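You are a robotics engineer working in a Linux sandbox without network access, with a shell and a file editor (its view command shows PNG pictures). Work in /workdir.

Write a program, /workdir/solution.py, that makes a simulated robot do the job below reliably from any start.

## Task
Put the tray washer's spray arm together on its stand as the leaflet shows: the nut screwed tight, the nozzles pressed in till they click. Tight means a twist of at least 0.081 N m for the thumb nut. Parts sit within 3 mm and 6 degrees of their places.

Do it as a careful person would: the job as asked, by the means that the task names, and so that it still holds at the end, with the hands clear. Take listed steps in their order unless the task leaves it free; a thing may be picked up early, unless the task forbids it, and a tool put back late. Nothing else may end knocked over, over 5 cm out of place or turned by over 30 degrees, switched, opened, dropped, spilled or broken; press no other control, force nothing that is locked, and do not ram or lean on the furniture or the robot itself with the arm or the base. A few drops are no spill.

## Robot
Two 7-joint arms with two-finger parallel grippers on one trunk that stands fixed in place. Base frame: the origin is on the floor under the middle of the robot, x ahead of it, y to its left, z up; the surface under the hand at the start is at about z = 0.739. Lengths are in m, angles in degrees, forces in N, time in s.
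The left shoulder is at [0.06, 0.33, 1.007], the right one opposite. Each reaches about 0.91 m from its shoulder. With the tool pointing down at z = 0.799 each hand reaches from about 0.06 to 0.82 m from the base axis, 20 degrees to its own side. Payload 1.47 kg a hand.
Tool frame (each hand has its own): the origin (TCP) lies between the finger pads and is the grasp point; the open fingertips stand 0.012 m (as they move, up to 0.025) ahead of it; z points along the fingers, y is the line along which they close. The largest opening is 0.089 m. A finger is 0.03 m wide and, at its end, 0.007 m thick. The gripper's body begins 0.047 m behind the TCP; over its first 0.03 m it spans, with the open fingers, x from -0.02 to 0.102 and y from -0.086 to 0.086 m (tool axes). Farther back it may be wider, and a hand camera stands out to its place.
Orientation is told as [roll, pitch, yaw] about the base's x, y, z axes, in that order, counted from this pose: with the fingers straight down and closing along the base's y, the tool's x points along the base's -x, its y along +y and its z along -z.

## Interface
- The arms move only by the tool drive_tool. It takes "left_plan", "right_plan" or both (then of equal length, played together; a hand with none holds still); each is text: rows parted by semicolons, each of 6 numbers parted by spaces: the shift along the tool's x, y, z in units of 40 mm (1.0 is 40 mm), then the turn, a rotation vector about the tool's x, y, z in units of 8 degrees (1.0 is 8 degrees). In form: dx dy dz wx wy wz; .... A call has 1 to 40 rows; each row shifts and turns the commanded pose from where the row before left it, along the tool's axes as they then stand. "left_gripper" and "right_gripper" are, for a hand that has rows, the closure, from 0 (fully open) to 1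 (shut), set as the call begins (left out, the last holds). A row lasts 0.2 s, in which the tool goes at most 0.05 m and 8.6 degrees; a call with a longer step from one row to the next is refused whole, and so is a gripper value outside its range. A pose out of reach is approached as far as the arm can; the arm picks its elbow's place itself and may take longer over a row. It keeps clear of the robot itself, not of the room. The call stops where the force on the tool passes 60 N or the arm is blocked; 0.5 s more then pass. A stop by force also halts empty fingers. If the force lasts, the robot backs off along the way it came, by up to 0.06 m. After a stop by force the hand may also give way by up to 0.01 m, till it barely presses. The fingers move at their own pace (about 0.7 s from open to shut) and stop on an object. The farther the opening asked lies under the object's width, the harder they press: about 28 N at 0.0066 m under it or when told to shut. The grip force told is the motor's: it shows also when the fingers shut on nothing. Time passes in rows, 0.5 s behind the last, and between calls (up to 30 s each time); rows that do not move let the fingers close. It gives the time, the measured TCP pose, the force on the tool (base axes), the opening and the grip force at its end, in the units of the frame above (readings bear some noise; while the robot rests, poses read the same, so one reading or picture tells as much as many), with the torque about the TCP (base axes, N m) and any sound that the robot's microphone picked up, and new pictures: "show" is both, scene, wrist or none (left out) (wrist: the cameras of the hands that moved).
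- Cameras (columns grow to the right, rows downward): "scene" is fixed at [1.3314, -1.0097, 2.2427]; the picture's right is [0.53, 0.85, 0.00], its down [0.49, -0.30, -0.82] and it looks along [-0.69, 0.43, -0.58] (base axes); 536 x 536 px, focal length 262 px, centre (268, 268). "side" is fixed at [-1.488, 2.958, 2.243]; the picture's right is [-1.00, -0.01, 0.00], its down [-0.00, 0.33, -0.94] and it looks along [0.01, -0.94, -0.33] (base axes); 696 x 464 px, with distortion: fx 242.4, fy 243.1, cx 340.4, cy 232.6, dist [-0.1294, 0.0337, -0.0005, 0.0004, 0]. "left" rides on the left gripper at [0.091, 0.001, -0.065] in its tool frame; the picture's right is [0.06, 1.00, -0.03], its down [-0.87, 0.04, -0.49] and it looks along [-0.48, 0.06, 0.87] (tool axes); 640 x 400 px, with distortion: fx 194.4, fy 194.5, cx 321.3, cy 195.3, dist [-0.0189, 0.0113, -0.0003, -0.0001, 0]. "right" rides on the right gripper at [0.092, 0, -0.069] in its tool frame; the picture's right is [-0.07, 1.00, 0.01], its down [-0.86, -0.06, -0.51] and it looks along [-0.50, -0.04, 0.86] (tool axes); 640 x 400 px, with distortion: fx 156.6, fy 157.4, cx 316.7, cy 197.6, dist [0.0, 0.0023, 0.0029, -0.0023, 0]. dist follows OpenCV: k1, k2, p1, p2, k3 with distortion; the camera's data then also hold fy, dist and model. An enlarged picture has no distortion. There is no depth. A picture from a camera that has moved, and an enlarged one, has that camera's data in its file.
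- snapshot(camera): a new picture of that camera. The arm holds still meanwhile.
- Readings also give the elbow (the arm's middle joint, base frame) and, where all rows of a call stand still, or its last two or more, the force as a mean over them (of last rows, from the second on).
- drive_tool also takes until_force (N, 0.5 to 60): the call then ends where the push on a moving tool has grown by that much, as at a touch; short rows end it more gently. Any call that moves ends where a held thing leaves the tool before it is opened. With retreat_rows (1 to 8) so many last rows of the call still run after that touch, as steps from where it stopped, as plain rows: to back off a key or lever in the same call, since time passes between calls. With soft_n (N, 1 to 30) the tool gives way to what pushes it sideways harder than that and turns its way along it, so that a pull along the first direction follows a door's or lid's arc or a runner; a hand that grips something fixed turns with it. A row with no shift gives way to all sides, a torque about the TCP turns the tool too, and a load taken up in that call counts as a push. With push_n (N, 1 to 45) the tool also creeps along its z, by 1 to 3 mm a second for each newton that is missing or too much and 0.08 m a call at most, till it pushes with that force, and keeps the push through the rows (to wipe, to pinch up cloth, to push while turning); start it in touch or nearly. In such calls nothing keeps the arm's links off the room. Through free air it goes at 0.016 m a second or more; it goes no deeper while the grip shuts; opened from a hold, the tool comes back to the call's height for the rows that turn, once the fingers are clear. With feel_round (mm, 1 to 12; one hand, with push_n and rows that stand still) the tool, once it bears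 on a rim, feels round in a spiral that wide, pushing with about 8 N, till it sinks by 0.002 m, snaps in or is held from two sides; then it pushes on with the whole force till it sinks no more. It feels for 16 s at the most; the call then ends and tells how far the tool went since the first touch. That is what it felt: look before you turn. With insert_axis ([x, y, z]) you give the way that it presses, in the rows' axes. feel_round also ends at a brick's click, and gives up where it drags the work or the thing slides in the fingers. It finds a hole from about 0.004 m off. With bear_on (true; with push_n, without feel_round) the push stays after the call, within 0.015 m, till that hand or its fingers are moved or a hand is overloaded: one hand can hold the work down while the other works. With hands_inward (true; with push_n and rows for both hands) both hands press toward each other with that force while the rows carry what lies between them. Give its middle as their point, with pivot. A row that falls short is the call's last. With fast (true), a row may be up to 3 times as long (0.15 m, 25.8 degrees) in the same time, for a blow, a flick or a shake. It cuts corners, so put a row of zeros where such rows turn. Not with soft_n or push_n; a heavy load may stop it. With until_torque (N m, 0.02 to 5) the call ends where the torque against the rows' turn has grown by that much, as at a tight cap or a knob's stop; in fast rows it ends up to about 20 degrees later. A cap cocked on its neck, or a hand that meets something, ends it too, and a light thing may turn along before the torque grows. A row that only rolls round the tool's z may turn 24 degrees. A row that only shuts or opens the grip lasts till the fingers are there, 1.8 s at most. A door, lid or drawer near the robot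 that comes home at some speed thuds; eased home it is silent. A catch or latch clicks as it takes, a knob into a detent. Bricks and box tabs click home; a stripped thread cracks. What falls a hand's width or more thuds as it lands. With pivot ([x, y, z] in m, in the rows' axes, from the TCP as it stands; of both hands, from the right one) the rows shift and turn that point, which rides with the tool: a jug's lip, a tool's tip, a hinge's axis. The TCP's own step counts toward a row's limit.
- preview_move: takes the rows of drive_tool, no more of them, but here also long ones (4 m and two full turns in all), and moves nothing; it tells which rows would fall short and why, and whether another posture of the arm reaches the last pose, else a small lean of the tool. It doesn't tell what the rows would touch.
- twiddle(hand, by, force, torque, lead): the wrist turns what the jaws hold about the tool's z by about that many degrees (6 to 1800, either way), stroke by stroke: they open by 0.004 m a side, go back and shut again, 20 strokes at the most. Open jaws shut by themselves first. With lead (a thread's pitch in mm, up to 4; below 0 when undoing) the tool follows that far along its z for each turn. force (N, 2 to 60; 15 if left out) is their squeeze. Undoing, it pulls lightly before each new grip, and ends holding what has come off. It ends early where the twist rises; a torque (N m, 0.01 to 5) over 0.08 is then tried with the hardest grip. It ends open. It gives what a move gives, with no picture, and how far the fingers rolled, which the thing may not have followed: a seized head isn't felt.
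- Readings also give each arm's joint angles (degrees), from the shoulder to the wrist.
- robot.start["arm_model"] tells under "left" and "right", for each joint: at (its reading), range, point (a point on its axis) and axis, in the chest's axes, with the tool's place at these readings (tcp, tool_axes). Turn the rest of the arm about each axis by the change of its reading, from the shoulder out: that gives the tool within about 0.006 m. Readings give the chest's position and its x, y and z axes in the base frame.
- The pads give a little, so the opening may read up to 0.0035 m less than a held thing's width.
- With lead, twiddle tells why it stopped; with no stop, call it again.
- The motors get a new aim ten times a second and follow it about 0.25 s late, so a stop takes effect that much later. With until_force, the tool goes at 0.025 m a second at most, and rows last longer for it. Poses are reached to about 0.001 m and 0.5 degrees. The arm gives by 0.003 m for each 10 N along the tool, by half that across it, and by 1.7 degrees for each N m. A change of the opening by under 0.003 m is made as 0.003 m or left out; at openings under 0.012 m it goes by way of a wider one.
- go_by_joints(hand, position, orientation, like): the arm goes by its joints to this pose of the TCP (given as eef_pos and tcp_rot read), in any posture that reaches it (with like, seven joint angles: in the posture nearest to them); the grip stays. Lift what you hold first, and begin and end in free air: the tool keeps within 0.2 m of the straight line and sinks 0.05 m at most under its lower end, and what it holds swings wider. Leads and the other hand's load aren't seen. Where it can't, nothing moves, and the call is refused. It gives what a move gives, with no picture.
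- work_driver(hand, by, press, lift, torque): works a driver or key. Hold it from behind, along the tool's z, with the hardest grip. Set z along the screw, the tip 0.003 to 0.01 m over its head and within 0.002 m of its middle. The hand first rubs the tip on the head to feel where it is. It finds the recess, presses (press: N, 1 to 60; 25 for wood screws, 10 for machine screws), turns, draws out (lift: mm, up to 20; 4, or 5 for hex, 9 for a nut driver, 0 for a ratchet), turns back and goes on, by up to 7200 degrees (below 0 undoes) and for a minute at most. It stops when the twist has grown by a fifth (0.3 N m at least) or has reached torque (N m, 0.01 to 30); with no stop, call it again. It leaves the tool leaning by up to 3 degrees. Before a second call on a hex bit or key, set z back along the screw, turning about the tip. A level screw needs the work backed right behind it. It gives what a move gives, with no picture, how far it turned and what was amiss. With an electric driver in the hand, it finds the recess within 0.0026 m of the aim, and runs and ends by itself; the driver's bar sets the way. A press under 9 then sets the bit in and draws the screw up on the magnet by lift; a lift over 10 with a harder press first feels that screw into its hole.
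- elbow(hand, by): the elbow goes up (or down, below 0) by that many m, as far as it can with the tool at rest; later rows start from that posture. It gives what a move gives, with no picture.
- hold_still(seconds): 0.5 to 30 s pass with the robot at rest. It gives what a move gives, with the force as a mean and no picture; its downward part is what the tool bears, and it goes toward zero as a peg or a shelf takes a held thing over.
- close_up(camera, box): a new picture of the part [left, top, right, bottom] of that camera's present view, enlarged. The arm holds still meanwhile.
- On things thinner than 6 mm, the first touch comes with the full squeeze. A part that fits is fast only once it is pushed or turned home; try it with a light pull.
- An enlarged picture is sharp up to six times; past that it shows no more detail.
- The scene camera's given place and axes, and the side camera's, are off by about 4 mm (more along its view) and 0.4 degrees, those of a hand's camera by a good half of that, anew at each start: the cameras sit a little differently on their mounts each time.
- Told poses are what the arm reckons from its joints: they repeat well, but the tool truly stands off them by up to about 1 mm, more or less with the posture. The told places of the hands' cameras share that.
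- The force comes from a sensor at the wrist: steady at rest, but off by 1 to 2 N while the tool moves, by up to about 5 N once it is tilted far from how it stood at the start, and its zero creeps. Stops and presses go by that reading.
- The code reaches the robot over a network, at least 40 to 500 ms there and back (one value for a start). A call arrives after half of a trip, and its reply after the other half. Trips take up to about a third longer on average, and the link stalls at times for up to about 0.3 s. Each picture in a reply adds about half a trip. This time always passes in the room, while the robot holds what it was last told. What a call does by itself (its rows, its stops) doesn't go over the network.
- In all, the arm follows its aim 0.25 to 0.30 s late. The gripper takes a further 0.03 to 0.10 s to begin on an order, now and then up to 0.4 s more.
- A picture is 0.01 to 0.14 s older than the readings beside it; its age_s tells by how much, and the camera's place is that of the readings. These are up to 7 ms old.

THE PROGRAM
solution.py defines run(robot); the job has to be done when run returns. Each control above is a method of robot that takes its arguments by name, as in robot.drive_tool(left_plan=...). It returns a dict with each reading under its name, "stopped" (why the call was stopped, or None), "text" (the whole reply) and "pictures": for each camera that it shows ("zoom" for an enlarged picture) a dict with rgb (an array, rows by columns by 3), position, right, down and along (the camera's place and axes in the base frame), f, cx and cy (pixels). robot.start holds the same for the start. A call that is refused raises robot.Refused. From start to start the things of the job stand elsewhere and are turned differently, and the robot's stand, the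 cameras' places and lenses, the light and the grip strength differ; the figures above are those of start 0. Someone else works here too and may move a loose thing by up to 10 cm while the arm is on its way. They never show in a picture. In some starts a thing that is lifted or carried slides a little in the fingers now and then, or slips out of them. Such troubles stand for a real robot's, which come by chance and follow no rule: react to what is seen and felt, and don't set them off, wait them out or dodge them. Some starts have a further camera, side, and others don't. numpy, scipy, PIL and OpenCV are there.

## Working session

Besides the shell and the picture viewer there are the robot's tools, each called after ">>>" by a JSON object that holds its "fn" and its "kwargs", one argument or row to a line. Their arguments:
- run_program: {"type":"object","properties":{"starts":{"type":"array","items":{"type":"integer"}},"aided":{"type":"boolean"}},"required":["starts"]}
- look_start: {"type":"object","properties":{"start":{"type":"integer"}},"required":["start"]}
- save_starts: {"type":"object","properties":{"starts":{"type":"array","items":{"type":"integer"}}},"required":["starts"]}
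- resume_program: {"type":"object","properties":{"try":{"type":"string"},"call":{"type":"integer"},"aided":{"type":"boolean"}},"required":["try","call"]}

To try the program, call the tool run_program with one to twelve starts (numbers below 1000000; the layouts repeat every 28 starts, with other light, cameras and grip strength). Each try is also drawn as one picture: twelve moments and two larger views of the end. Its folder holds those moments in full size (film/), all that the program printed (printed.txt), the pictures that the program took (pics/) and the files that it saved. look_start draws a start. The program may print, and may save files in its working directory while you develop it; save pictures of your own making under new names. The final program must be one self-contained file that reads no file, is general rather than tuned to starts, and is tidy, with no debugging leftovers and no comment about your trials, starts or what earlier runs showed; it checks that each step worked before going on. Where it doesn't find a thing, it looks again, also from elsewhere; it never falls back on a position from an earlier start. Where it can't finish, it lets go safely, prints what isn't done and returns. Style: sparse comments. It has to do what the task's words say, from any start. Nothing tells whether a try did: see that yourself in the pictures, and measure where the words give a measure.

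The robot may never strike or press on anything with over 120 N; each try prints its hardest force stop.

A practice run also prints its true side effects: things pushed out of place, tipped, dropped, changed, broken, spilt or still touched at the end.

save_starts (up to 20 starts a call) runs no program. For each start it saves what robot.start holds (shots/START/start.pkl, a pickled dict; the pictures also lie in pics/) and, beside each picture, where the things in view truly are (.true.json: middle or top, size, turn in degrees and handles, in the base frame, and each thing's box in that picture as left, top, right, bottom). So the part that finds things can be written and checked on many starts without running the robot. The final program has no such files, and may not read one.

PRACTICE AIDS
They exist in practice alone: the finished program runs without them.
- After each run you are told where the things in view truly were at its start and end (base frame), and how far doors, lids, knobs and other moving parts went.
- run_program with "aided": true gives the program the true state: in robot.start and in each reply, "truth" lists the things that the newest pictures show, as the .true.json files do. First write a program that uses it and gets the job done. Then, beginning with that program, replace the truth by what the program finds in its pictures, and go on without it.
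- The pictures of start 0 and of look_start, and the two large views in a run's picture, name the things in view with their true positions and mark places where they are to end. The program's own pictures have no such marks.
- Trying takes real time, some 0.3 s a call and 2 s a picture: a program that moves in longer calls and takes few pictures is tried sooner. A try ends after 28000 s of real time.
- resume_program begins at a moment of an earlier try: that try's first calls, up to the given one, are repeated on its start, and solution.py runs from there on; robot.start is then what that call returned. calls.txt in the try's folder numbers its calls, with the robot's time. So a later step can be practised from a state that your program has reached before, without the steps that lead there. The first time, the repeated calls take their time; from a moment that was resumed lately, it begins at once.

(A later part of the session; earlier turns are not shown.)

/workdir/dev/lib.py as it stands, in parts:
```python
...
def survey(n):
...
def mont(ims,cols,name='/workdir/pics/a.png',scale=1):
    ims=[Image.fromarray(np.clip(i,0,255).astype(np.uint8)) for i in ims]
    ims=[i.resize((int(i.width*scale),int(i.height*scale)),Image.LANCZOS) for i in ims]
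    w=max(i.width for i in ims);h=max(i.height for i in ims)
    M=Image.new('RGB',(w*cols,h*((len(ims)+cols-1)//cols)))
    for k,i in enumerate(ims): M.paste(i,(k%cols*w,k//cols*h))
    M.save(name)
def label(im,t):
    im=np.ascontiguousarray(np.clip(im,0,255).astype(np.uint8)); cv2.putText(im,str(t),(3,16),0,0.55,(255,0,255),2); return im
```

View /workdir/pics/a.png

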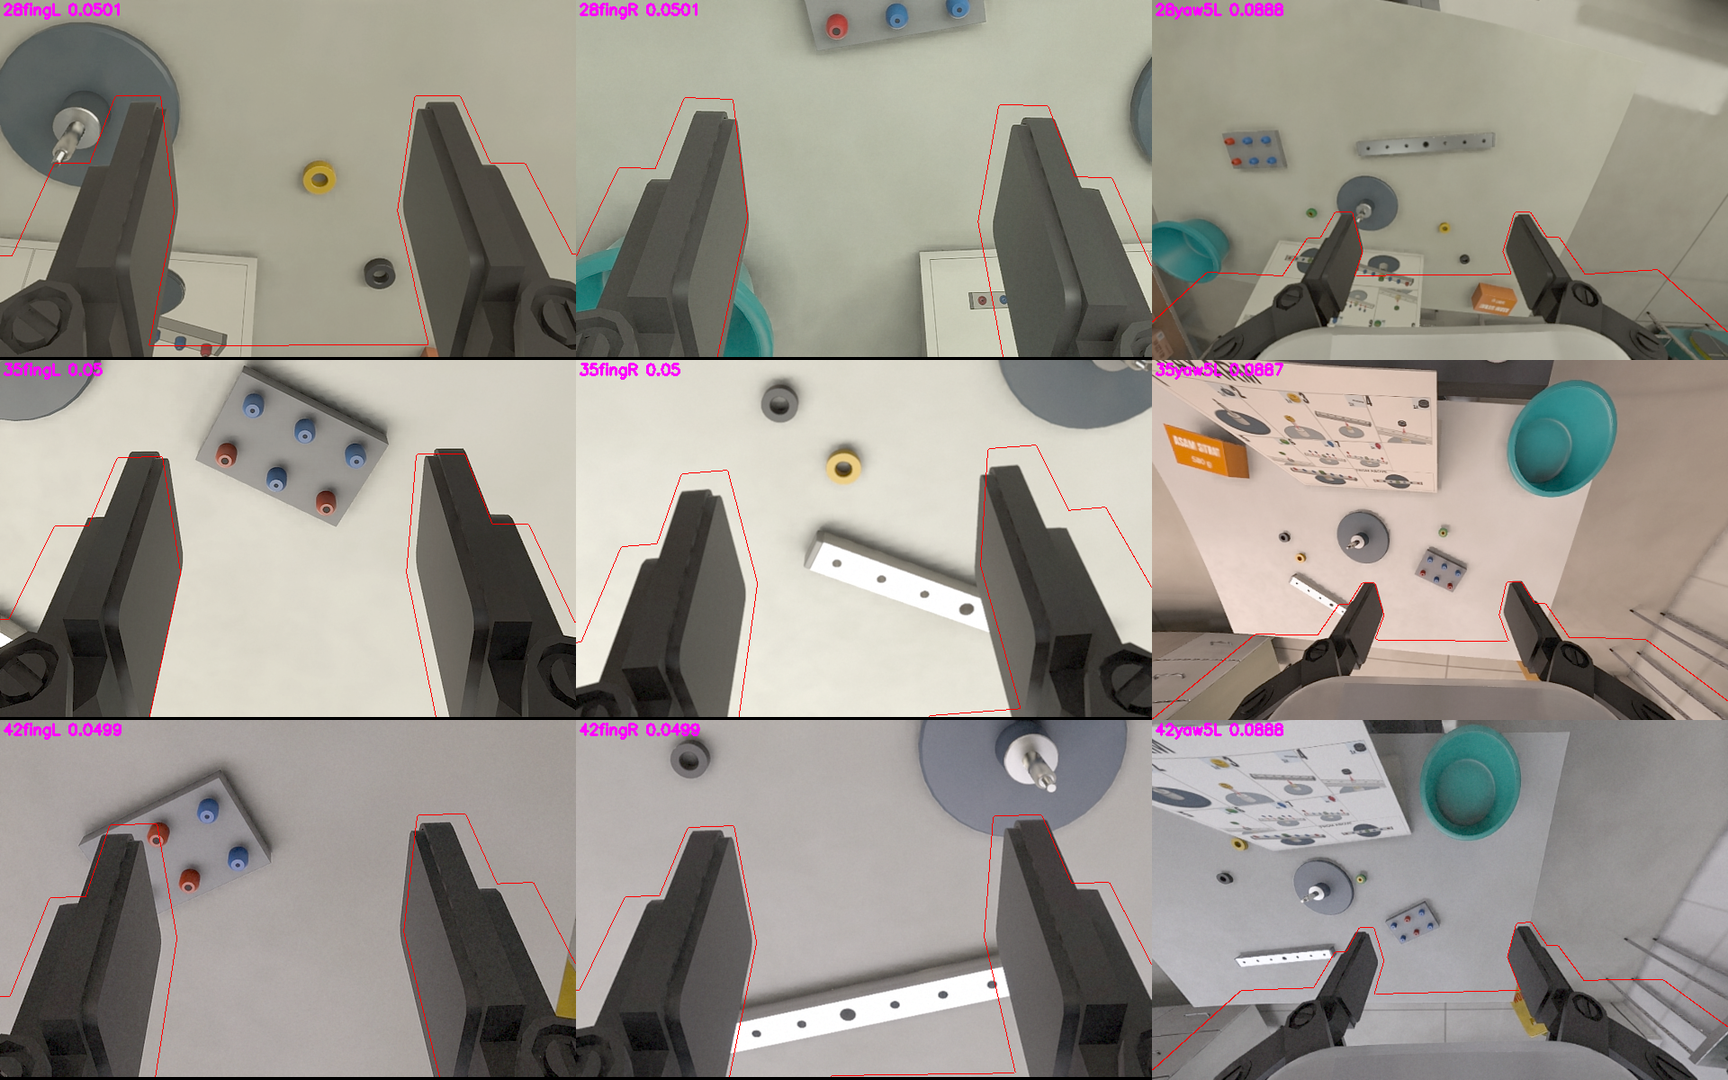

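```bash
cd /workdir && ls && ls src dev runs && cat src/*.py
```

```text
dev
pics
runs
shots
solution.py
src
start0
summ.py
dev:
lib.py
mont.py
survey.py
u.py
x0.py

runs:
003_start0
003_start4
004_start0
005_start1
006_start1
007_start1
008_start1
009_start1
010_start1
012_start16
012_start6
013_start28
013_start29
013_start31
013_start32
013_start34
013_start35
013_start36
013_start38
013_start39
014_start42
014_start44
014_start45
014_start46
014_start47
014_start49
014_start50
014_start52
014_start55

src:
a_geom.py
b_kin.py
c_view.py
"""Assembles the tray washer's spray arm on its stand as the leaflet shows."""
import itertools

import cv2
import numpy as np
from scipy import ndimage
from scipy.spatial import cKDTree
from scipy.spatial.transform import Rotation

HANDS = ("left", "right")
SIDE = {"left": 1, "right": -1}
OTHER = {"left": "right", "right": "left"}
UP = np.array([0.0, 0.0, 1.0])
TOOL_DOWN = np.diag([-1.0, 1.0, -1.0])


class Trouble(Exception):
    """A step did not work out."""


# ---------------------------------------------------------------- geometry

def unit(v):
    v = np.asarray(v, float)
    return v / np.maximum(np.linalg.norm(v, axis=-1, keepdims=True), 1e-12)


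def norm(v):
    return float(np.linalg.norm(v))


def wrap(angle, period=360.0):
    return (angle + period / 2) % period - period / 2


def heading(degrees):
    a = np.radians(degrees)
    return np.array([np.cos(a), np.sin(a), 0.0])


def bearing(v):
    return float(np.degrees(np.arctan2(v[1], v[0])))


def at_height(p, z):
    return np.array([p[0], p[1], z], float)


def rot(vector):
    return cv2.Rodrigues(np.asarray(vector, float))[0]


def rot_vector(matrix):
    return Rotation.from_matrix(matrix).as_rotvec()


def turn(axis, degrees):
    return rot(unit(axis) * np.radians(degrees))


def angle_between(a, b):
    return float(np.degrees(np.arccos(np.clip(unit(a) @ unit(b), -1, 1))))


def align(a, b):
    """The shortest rotation that takes direction a to direction b."""
    return turn(np.cross(a, b), angle_between(a, b))


def tool_axes(yaw, lean=0.0, side=0.0):
    """Fingers down and the camera looking toward yaw; lean swings the tips that way, side to its left."""
    return turn(UP, yaw) @ turn([1, 0, 0], side) @ turn([0, -1, 0], lean) @ TOOL_DOWN


def between(a, b, step, degrees):
    """Evenly spaced poses after pose a, up to pose b."""
    w = rot_vector(a[1].T @ b[1])
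    n = int(max(1, np.ceil(norm(b[0] - a[0]) / step), np.ceil(np.degrees(norm(w)) / degrees)))
    return [(a[0] + (b[0] - a[0]) * i / n, a[1] @ rot(w * i / n)) for i in range(1, n + 1)]


def grid(*axes):
    return np.stack(np.meshgrid(*axes, indexing="ij"), -1).reshape(-1, len(axes))


def tip_length(width):
    """How far the fingertips stand ahead of the TCP at this opening."""
    return float(np.interp(width, [0, 0.02, 0.035, 0.053, 0.07, 0.089], [0.025, 0.025, 0.0245, 0.0225, 0.0185, 0.012]))


class Kinematics:
    def __init__(self, model, chest):
        self.zero = np.radians(model["at"])
        self.limits = np.radians(model["range"])
        self.points = np.array(model["point"] + [model["tcp"]]) + chest
        self.axes = unit(model["axis"])
        self.tool = Rotation.from_matrix(np.array(model["tool_axes"]).T).as_matrix()
        self.shoulder = self.points[0]
        self.sense = np.sign(self.axes[0][2])

    def forward(self, q):
        """A point on each joint's axis and the TCP, the joints' axes, and the tool's axes."""
        points, axes, R = [self.points[0]], [], np.eye(3)
        for i in range(7):
            axes.append(R @ self.axes[i])
            R = R @ rot(self.axes[i] * (q[i] - self.zero[i]))
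            points.append(points[-1] + R @ (self.points[i + 1] - self.points[i]))
        return np.array(points), np.array(axes), R @ self.tool

    def solve(self, q, pose, joints=(0, 1, 2, 3, 4, 5, 6), rounds=8):
        """The posture near q that reaches the pose, or None."""
        q, joints = np.array(q, float), list(joints)
        for _ in range(rounds):
            points, axes, R = self.forward(q)
            error = np.r_[pose[0] - points[7], cv2.Rodrigues(pose[1] @ R.T)[0].ravel()]
            if norm(error) < 3e-4:
                inside = np.minimum(q - self.limits[:, 0], self.limits[:, 1] - q).min() > np.radians(3)
                return q if inside and q[3] > STRETCHED else None
            J = np.hstack([np.cross(axes, points[7] - points[:7]), axes]).T[:, joints]
            change = J.T @ np.linalg.solve(J @ J.T + 1e-5 * np.eye(6), error)
            q[joints] += change * min(1.0, 0.5 / np.abs(change).max())
        return None

    def elbow_up(self, pose):
        """The posture with the elbow straight above the line from shoulder to wrist, or None."""
        p, R = pose
        out = p - 0.247 * R[:, 2] - self.shoulder
        if norm(out) > 0.73:
            return None
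        way = heading(bearing(out))
        lean = np.arctan2(R[:, 2] @ way, -R[2, 2])
        wrist = out - 0.076 * (way * np.cos(lean) + UP * np.sin(lean))
        d = np.clip(norm(wrist), 0.15, 0.64)
        upper, fore = 0.2977, 0.3512
        q2 = np.arctan2(wrist @ way, wrist[2]) - np.arccos((d * d + upper ** 2 - fore ** 2) / (2 * d * upper)) - 0.177
        q4 = np.pi - np.arccos((upper ** 2 + fore ** 2 - d * d) / (2 * upper * fore)) + ELBOW_OFFSET
        yaw = bearing(np.cross(R[:, 1], UP))
        q7 = np.radians(wrap(self.sense * (bearing(out) - yaw) - 180))
        seed = [self.sense * np.radians(bearing(out)), q2, 0, q4, 0, np.pi - q2 - q4 - lean, q7]
        return self.solve(seed, pose, (0, 1, 3, 4, 5, 6), 15)


# ---------------------------------------------------------------- pictures

class View:
    """A picture with its camera. tool is the hand's (position, axes, opening) when it was taken."""

    def __init__(self, picture, tool, shift=(0, 0, 0)):
        self.rgb = np.asarray(picture["rgb"], np.float32)
        self.height, self.width = self.rgb.shape[:2]
        self.tool = tool
        self.origin = np.asarray(picture["position"], float) + tool[1] @ np.asarray(shift, float)
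        self.axes = np.array([picture["right"], picture["down"], picture["along"]], float)
        self.f = np.array([picture["f"], picture.get("fy", picture["f"])], float)
        self.centre = np.array([picture["cx"], picture["cy"]], float) - 0.5
        self.dist = np.array(picture.get("dist", np.zeros(5)), float)
        self.tone = cv2.GaussianBlur(np.log(self.rgb + 12), (0, 0), 0.8)
        self.colour = None
        self.open = self.past_gripper()

    def distort(self, xy):
        k1, k2, p1, p2, k3 = self.dist
        x, y = xy[..., 0], xy[..., 1]
        r2 = np.minimum(x * x + y * y, 7.0)
        gain = 1 + r2 * (k1 + r2 * (k2 + r2 * k3))
        return np.stack([x * gain + 2 * p1 * x * y + p2 * (r2 + 2 * x * x),
                         y * gain + p1 * (r2 + 2 * y * y) + 2 * p2 * x * y], -1)

    def depth(self, points):
        return (np.asarray(points) - self.origin) @ self.axes[2]

    def project(self, points):
        c = (np.asarray(points) - self.origin) @ self.axes.T
        pixels = self.distort(c[..., :2] / np.maximum(c[..., 2:], 1e-3)) * self.f + self.centre
        ahead = np.hypot(c[..., 0], c[..., 1]) < 3.5 * c[..., 2]
        return np.where(ahead[..., None], pixels, -1e4)

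    def rays(self, pixels):
        seen = (np.asarray(pixels, float) - self.centre) / self.f
        xy = seen.copy()
        for _ in range(20 if self.dist.any() else 0):
            xy += 0.5 * (seen - self.distort(xy))
        return np.concatenate([xy, np.ones_like(xy[..., :1])], -1) @ self.axes

    def on_level(self, pixels, z):
        d = self.rays(pixels)
        return self.origin + d * (z - self.origin[2]) / np.minimum(d[..., 2:], -1e-3)

    def pixel_size(self, point):
        return float(self.depth(point)) / self.f[0]

    def sample(self, image, pixels):
        pixels = np.asarray(pixels, np.float32)
        flat = pixels.reshape(-1, 2)
        padded = np.vstack([flat, np.zeros((1024 - len(flat) % 1024, 2), np.float32)]).reshape(-1, 1024, 2)
        values = cv2.remap(image, padded, None, cv2.INTER_LINEAR)
        return values.reshape((-1,) + image.shape[2:])[:len(flat)].reshape(pixels.shape[:-1] + image.shape[2:])

    def shows(self, points):
        return self.sample(self.open, self.project(points)) > 0.99

    def hull(self, points):
        """The mask of a convex body."""
        mask = np.zeros((self.height, self.width), np.uint8)
        pixels = self.project(points).reshape(-1, 2)
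        pixels = pixels[pixels[:, 0] > -9e3]
        if len(pixels) > 2:
            cv2.fillConvexPoly(mask, cv2.convexHull(np.round(pixels).astype(np.int32)), 1)
        return mask > 0

    def past_gripper(self):
        """1 where the hand's own fingers and body don't block the view."""
        p, R, width = self.tool
        w, tip = width / 2, tip_length(width)
        boxes = [grid([-0.02, 0.05], np.linspace(-0.045, 0.045, 9), [-0.06, -0.046])]
        for s in (-1, 1):
            boxes += [grid([-0.016, 0.016], s * np.array([w, w + 0.009]), [tip + 0.0015, -0.03]),
                      grid([-0.016, 0.016], s * np.array([w, w + 0.015]), [tip - 0.017, -0.03]),
                      grid([-0.022, 0.022], s * np.linspace(w, w + 0.04, 5), [tip - 0.04, -0.06])]
        blocked = np.any([self.hull(p + box @ R.T) for box in boxes], 0)
        blocked |= np.maximum.accumulate(self.hull(p + boxes[0] @ R.T), 0)
        return (~blocked).astype(np.float32)
```

```bash
cd /workdir && cat dev/lib.py dev/x0.py dev/survey.py dev/mont.py dev/u.py
```

```text
import glob,pickle,re,sys,time
for _f in sorted(glob.glob('/workdir/src/*.py')): exec(compile(open(_f).read(),_f,'exec'))
from PIL import Image
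np.set_printoptions(precision=4,suppress=True,linewidth=160)
def tool_of(read,h):
    return np.array(read[h+'_eef_pos']),Rotation.from_euler('xyz',read[h+'_tcp_rot'],degrees=True).as_matrix()@TOOL_DOWN,read[h+'_width']
SURV={int(re.search(r'start(\d+)',f).group(1)):f for f in sorted(glob.glob('/workdir/runs/01[34]*/survey.pkl'))}
def survey(n):
    D=pickle.load(open(SURV[n],'rb')); V={}
    for p in D['pics']:
        if p['cam'] in('scene','side'): continue
        h=p['cam'] if p['cam']!='zoom' else p['tag'][4:]
        v=View(p['pic'],tool_of(p['read'],h)); v.hand=h; v.read=p['read']; V[(p['tag'] if p['cam']!='zoom' else p['tag'][:4])+h[0].upper()]=v
    T={}
    for t in D['truth']: T.setdefault(t['name'],[]).append(t)
    return V,T,D
def mont(ims,cols,name='/workdir/pics/a.png',scale=1):
    ims=[Image.fromarray(np.clip(i,0,255).astype(np.uint8)) for i in ims]
    ims=[i.resize((int(i.width*scale),int(i.height*scale)),Image.LANCZOS) for i in ims]
    w=max(i.width for i in ims);h=max(i.height for i in ims)
    M=Image.new('RGB',(w*cols,h*((len(ims)+cols-1)//cols)))
    for k,i in enumerate(ims): M.paste(i,(k%cols*w,k//cols*h))
    M.save(name)
def label(im,t):
    im=np.ascontiguousarray(np.clip(im,0,255).astype(np.uint8)); cv2.putText(im,str(t),(3,16),0,0.55,(255,0,255),2); return im
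import numpy as np, pickle
from scipy.spatial.transform import Rotation as Rot
R0=np.diag([-1.,1,-1])
def ori(yaw=0,tilt=0,az=0):
    ax=np.array([np.sin(np.radians(az)),-np.cos(np.radians(az)),0])
    return Rot.from_rotvec(ax*np.radians(tilt)).as_matrix()@Rot.from_euler('z',yaw,degrees=True).as_matrix()@R0
class B:
    def __init__(s,robot):
        s.r=robot; s.last=dict(robot.start); s.f=open('log.txt','w')
    def log(s,*a):
        print(*a,file=s.f,flush=True)
    def call(s,n,**k):
        r=getattr(s.r,n)(**k); s.last.update(r); return r
    def pose(s,h):
        return np.array(s.last[h+'_eef_pos']),Rot.from_euler('xyz',s.last[h+'_tcp_rot'],degrees=True).as_matrix()@R0
    def rows(s,h,p,R,step=0.04,turn=8):
        p0,Ra=s.pose(h); p=np.array(p,float)
        if R is None: R=Ra
        w=Rot.from_matrix(Ra.T@R).as_rotvec()
        n=int(max(1,np.ceil(np.linalg.norm(p-p0)/step),np.ceil(np.degrees(np.linalg.norm(w))/turn)))
        out=[]
        for i in range(n):
            Ri=Ra@Rot.from_rotvec(w*i/n).as_matrix()
            out.append(' '.join('%.5f'%v for v in np.r_[Ri.T@(p-p0)/n/0.04,np.degrees(w)/n/8]))
        return out
    def st(s,h):
        L=s.last
        f=lambda v:' '.join('%g'%x for x in v)
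        return f"t{L['time_s']} p[{f(L[h+'_eef_pos'])}] r[{f(L[h+'_tcp_rot'])}] F[{f(L[h+'_contact_force'])}] T[{f(L[h+'_ft_torque'])}] w{L[h+'_width']} "+(f"q[{f(np.round(L[h+'_joint angles']))}] e[{f(np.round(L[h+'_elbow'],2))}] " if s.q else '')+' | '.join(l[:150] for l in L['text'].split('\n') if not l.startswith(('left_','right_','chest','time_s','left joints','right joints')))
    q=False
    def go(s,h,p,R=None,step=0.04,grip=None,turn=8,**k):
        rows=s.rows(h,p,R,step,turn)
        if grip is not None: k[h+'_gripper']=grip
        for i in range(0,len(rows),40):
            r=s.call('drive_tool',**{h+'_plan':';'.join(rows[i:i+40])},**k)
            if r['stopped']: break
        s.log('go',h[0],np.round(p,4),s.st(h))
        return r
    def zoom(s,h,P,half):
        c=s.call('snapshot',camera=h)['pictures'][h]
        d=np.array(P)-c['position']; z=d@c['along']
        u=c['cx']+c['f']*(d@c['right'])/z; v=c['cy']+c['f']*(d@c['down'])/z
        w=max(54,half*c['f']/z*1.6); hh=w/1.6
        box=[int(max(0,u-w)),int(max(0,v-hh)),int(min(640,u+w)),int(min(400,v+hh))]
        r=s.call('close_up',camera=h,box=box)
        return r['pictures']['zoom']
    def truth(s,h):
        r=s.call('snapshot',camera=h); s.TT=r['truth']
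        return {t['name']:t for t in r['truth']}
    def show(s,h,*names):
        s.truth(h)
        for t in s.TT:
            if any(n in t['name'] for n in names): s.log('   TRUE',t['name'],t['centre'],t['yaw'],t['tilt'],t['foot_top_z'])
    def grip(s,h,w):
        r=s.call('drive_tool',**{h+'_plan':'0 0 0 0 0 0',h+'_gripper':float(np.clip(1-w/0.089,0,1))}); s.log('grip',w,s.st(h)); return r
    def do(s,n,h,**k):
        r=s.call(n,**k); s.log(n,{a:v for a,v in k.items() if 'plan' not in a},s.st(h)); return r
STRETCHED=np.radians(30); ELBOW_OFFSET=0.40
def run(robot):
    import pickle
    b=B(robot); b.q=True
    K={h:Kinematics(robot.start['arm_model'][h],np.array(robot.start['chest position'])) for h in HANDS}
    out=[]; truth={}
    def keep(tag,r):
        for t in r.get('truth',[]): truth[(t['name'],tuple(t['centre']))]=t
        for k,c in r['pictures'].items():
            out.append(dict(tag=tag,cam=k,pic=c,read={a:v for a,v in b.last.items() if a.startswith(('left_','right_'))}))
    keep('start',robot.start)
    for h in HANDS:
        p,R=b.pose(h); b.go(h,at_height(p,1.15))
    for h in HANDS:
        pose=(np.array([0.5,0.23*SIDE[h],1.15]),tool_axes(5*SIDE[h],-10)); q=K[h].elbow_up(pose)
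        b.do('go_by_joints',h,hand=h,position=list(pose[0]),orientation=list(Rot.from_matrix(pose[1]@R0).as_euler('xyz',degrees=True)),like=list(np.degrees(q)))
    for yaw,lean in ((5,-10),(4,20),(180,10),(240,10)):
        rows={h:b.rows(h,[0.5,0.23*SIDE[h],1.15],tool_axes(yaw*SIDE[h],lean)) for h in HANDS}
        n=max(map(len,rows.values()))
        keep(f'yaw{yaw}',b.do('drive_tool','left',**{h+'_plan':';'.join(rows[h]+['0 0 0 0 0 0']*(n+1-len(rows[h]))) for h in HANDS},show='wrist'))
        if yaw==4:
            for h in HANDS:
                c=out[-1]['pic']
                keep('zoom'+h,b.call('close_up',camera=h,box=[160,60,480,260]))
        if yaw==5:
            for h in HANDS:
                b.grip(h,0.05); p,R=b.pose(h); b.zoom(h,p+R@[0.005,0,0.015],0.033); keep('fing'+h,b.last); b.grip(h,0.089)
    for t in robot.start['truth']: truth[(t['name'],tuple(t['centre']))]=t
    pickle.dump(dict(pics=out,truth=list(truth.values()),start={k:v for k,v in robot.start.items() if k!='pictures'}),open('survey.pkl','wb'))
import sys
from PIL import Image, ImageDraw
# mont.py out cols scale files...
out,cols,sc=sys.argv[1],int(sys.argv[2]),float(sys.argv[3]); fs=sys.argv[4:]
ims=[Image.open(f).convert('RGB') for f in fs]
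w=int(max(i.width for i in ims)*sc); h=int(max(i.height for i in ims)*sc)
M=Image.new('RGB',(w*cols,h*((len(ims)+cols-1)//cols)))
for k,(f,i) in enumerate(zip(fs,ims)):
    i=i.resize((int(i.width*sc),int(i.height*sc)),Image.LANCZOS)
    d=ImageDraw.Draw(i); t=f.replace('runs/','').replace('/pics','').replace('.png','')[-34:]
    d.rectangle([0,0,6*len(t)+2,11],fill=(0,0,0)); d.text((1,0),t,fill=(255,255,0))
    M.paste(i,((k%cols)*w,(k//cols)*h))
M.save(out)
import json,numpy as np,cv2
from PIL import Image
def load(f):
    c=json.load(open(f+'.json')); c['rgb']=np.array(Image.open(f+'.png').convert('RGB'))
    for k in('position','right','down','along'): c[k]=np.array(c[k])
    return c
def ray(c,u,v):
    d=c['along']+c['right']*(u-c['cx'])/c['f']+c['down']*(v-c['cy'])/c.get('fy',c['f']); return d
def onz(c,u,v,z):
    d=ray(c,u,v); return c['position']+d*(z-c['position'][2])/d[2]
def onx(c,u,v,x):
    d=ray(c,u,v); return c['position']+d*(x-c['position'][0])/d[0]
```

```bash
cd /workdir && sed -i 's/^class Kinematics:/# ---------------------------------------------------------------- arm model\n\nSTRETCHED = np.radians(30)\nELBOW_OFFSET = 0.40\n\n\nclass Kinematics:/' src/b_kin.py && cat > /tmp/t.py <<'E'
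exec(open('/workdir/dev/lib.py').read())
V,T,D=survey(34)
mont([label(V[k].rgb,k) for k in ['yaw5L','yaw5R','yaw4L','yaw4R','yaw180L','yaw180R','yaw240L','yaw240R']],2)
for k,v in T.items():
    for t in v: print(k,{a:b for a,b in t.items() if a not in('name','box')})
print(D['start']['text'][:1500])
E
python3 /tmp/t.py
```

```text
spindle stand {'centre': [0.572, -0.069, 0.792], 'size': [0.175, 0.175, 0.099], 'yaw': 88.0, 'tilt': 0, 'foot_top_z': [0.743, 0.842]}
yellow bearing ring {'centre': [0.609, -0.175, 0.748], 'size': [0.033, 0.031, 0.011], 'yaw': -24.0, 'tilt': 0, 'foot_top_z': [0.743, 0.753]}
black bearing ring {'centre': [0.501, -0.302, 0.748], 'size': [0.033, 0.031, 0.011], 'yaw': 75.0, 'tilt': 0, 'foot_top_z': [0.743, 0.753]}
spray arm {'centre': [0.874, -0.127, 0.753], 'size': [0.35, 0.036, 0.02], 'yaw': 103.0, 'tilt': 0, 'foot_top_z': [0.743, 0.763]}
red nozzle {'centre': [0.609, 0.128, 0.763], 'size': [0.018, 0.018, 0.027], 'yaw': 88.0, 'tilt': 0, 'foot_top_z': [0.749, 0.777]}
red nozzle {'centre': [0.611, 0.179, 0.763], 'size': [0.018, 0.018, 0.027], 'yaw': -137.0, 'tilt': 0, 'foot_top_z': [0.749, 0.777]}
blue nozzle {'centre': [0.665, 0.177, 0.763], 'size': [0.018, 0.018, 0.027], 'yaw': 137.0, 'tilt': 0, 'foot_top_z': [0.749, 0.777]}
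blue nozzle {'centre': [0.662, 0.076, 0.763], 'size': [0.018, 0.018, 0.027], 'yaw': 37.0, 'tilt': 0, 'foot_top_z': [0.749, 0.777]}
blue nozzle {'centre': [0.607, 0.078, 0.763], 'size': [0.018, 0.018, 0.027], 'yaw': 133.0, 'tilt': 0, 'foot_top_z': [0.749, 0.777]}
blue nozzle {'centre': [0.663, 0.126, 0.763], 'size': [0.018, 0.018, 0.027], 'yaw': -50.0, 'tilt': 0, 'foot_top_z': [0.749, 0.777]}
thumb nut {'centre': [0.503, 0.205, 0.75], 'size': [0.029, 0.029, 0.016], 'yaw': 99.0, 'tilt': 0, 'foot_top_z': [0.743, 0.758]}
leaflet {'centre': [0.386, -0.068, 0.872], 'size': [0.41, 0.188, 0.259], 'yaw': 100.0, 'tilt': 0, 'foot_top_z': [0.743, 1.002]}
descaling basin {'centre': [0.369, 0.421, 0.784], 'size': [0.203, 0.203, 0.083], 'yaw': 131.0, 'tilt': 0, 'foot_top_z': [0.743, 0.826]}
nozzle holder {'centre': [0.636, 0.127, 0.751], 'size': [0.146, 0.097, 0.017], 'yaw': 88.0, 'tilt': 0, 'foot_top_z': [0.743, 0.76]}
time_s: 0.0
left_eef_pos: [0.4183, 0.1962, 1.0888]
left_tcp_rot: [0.2, 0.1, 0.0]
left_contact_force: [0.0, 0.0, 0.0]
left_ft_torque: [0.0, 0.0, 0.0]
left_width: 0.0888
left_finger_force: 0.0
left_joint angles: [91.2, -35.5, -50.8, 113.9, -26.8, 90.5, -133.9]
left_elbow: [0.1041, 0.4719, 1.265]
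right_eef_pos: [0.3752, -0.1116, 1.0815]
right_tcp_rot: [0.0, -0.1, 0.0]
right_contact_force: [0.0, 0.0, 0.0]
right_ft_torque: [0.0, 0.0, 0.0]
right_width: 0.0888
right_finger_force: 0.1
right_joint angles: [54.3, -19.3, -16.2, 116.8, -5.4, 81.9, -140.2]
right_elbow: [0.043, -0.3789, 1.2999]
chest position: [-0.0, -0.0, 1.0071]
chest axes: [[1.0, 0.0002, 0.0], [-0.0002, 1.0, 0.0], [0.0, 0.0, 1.0]]
```

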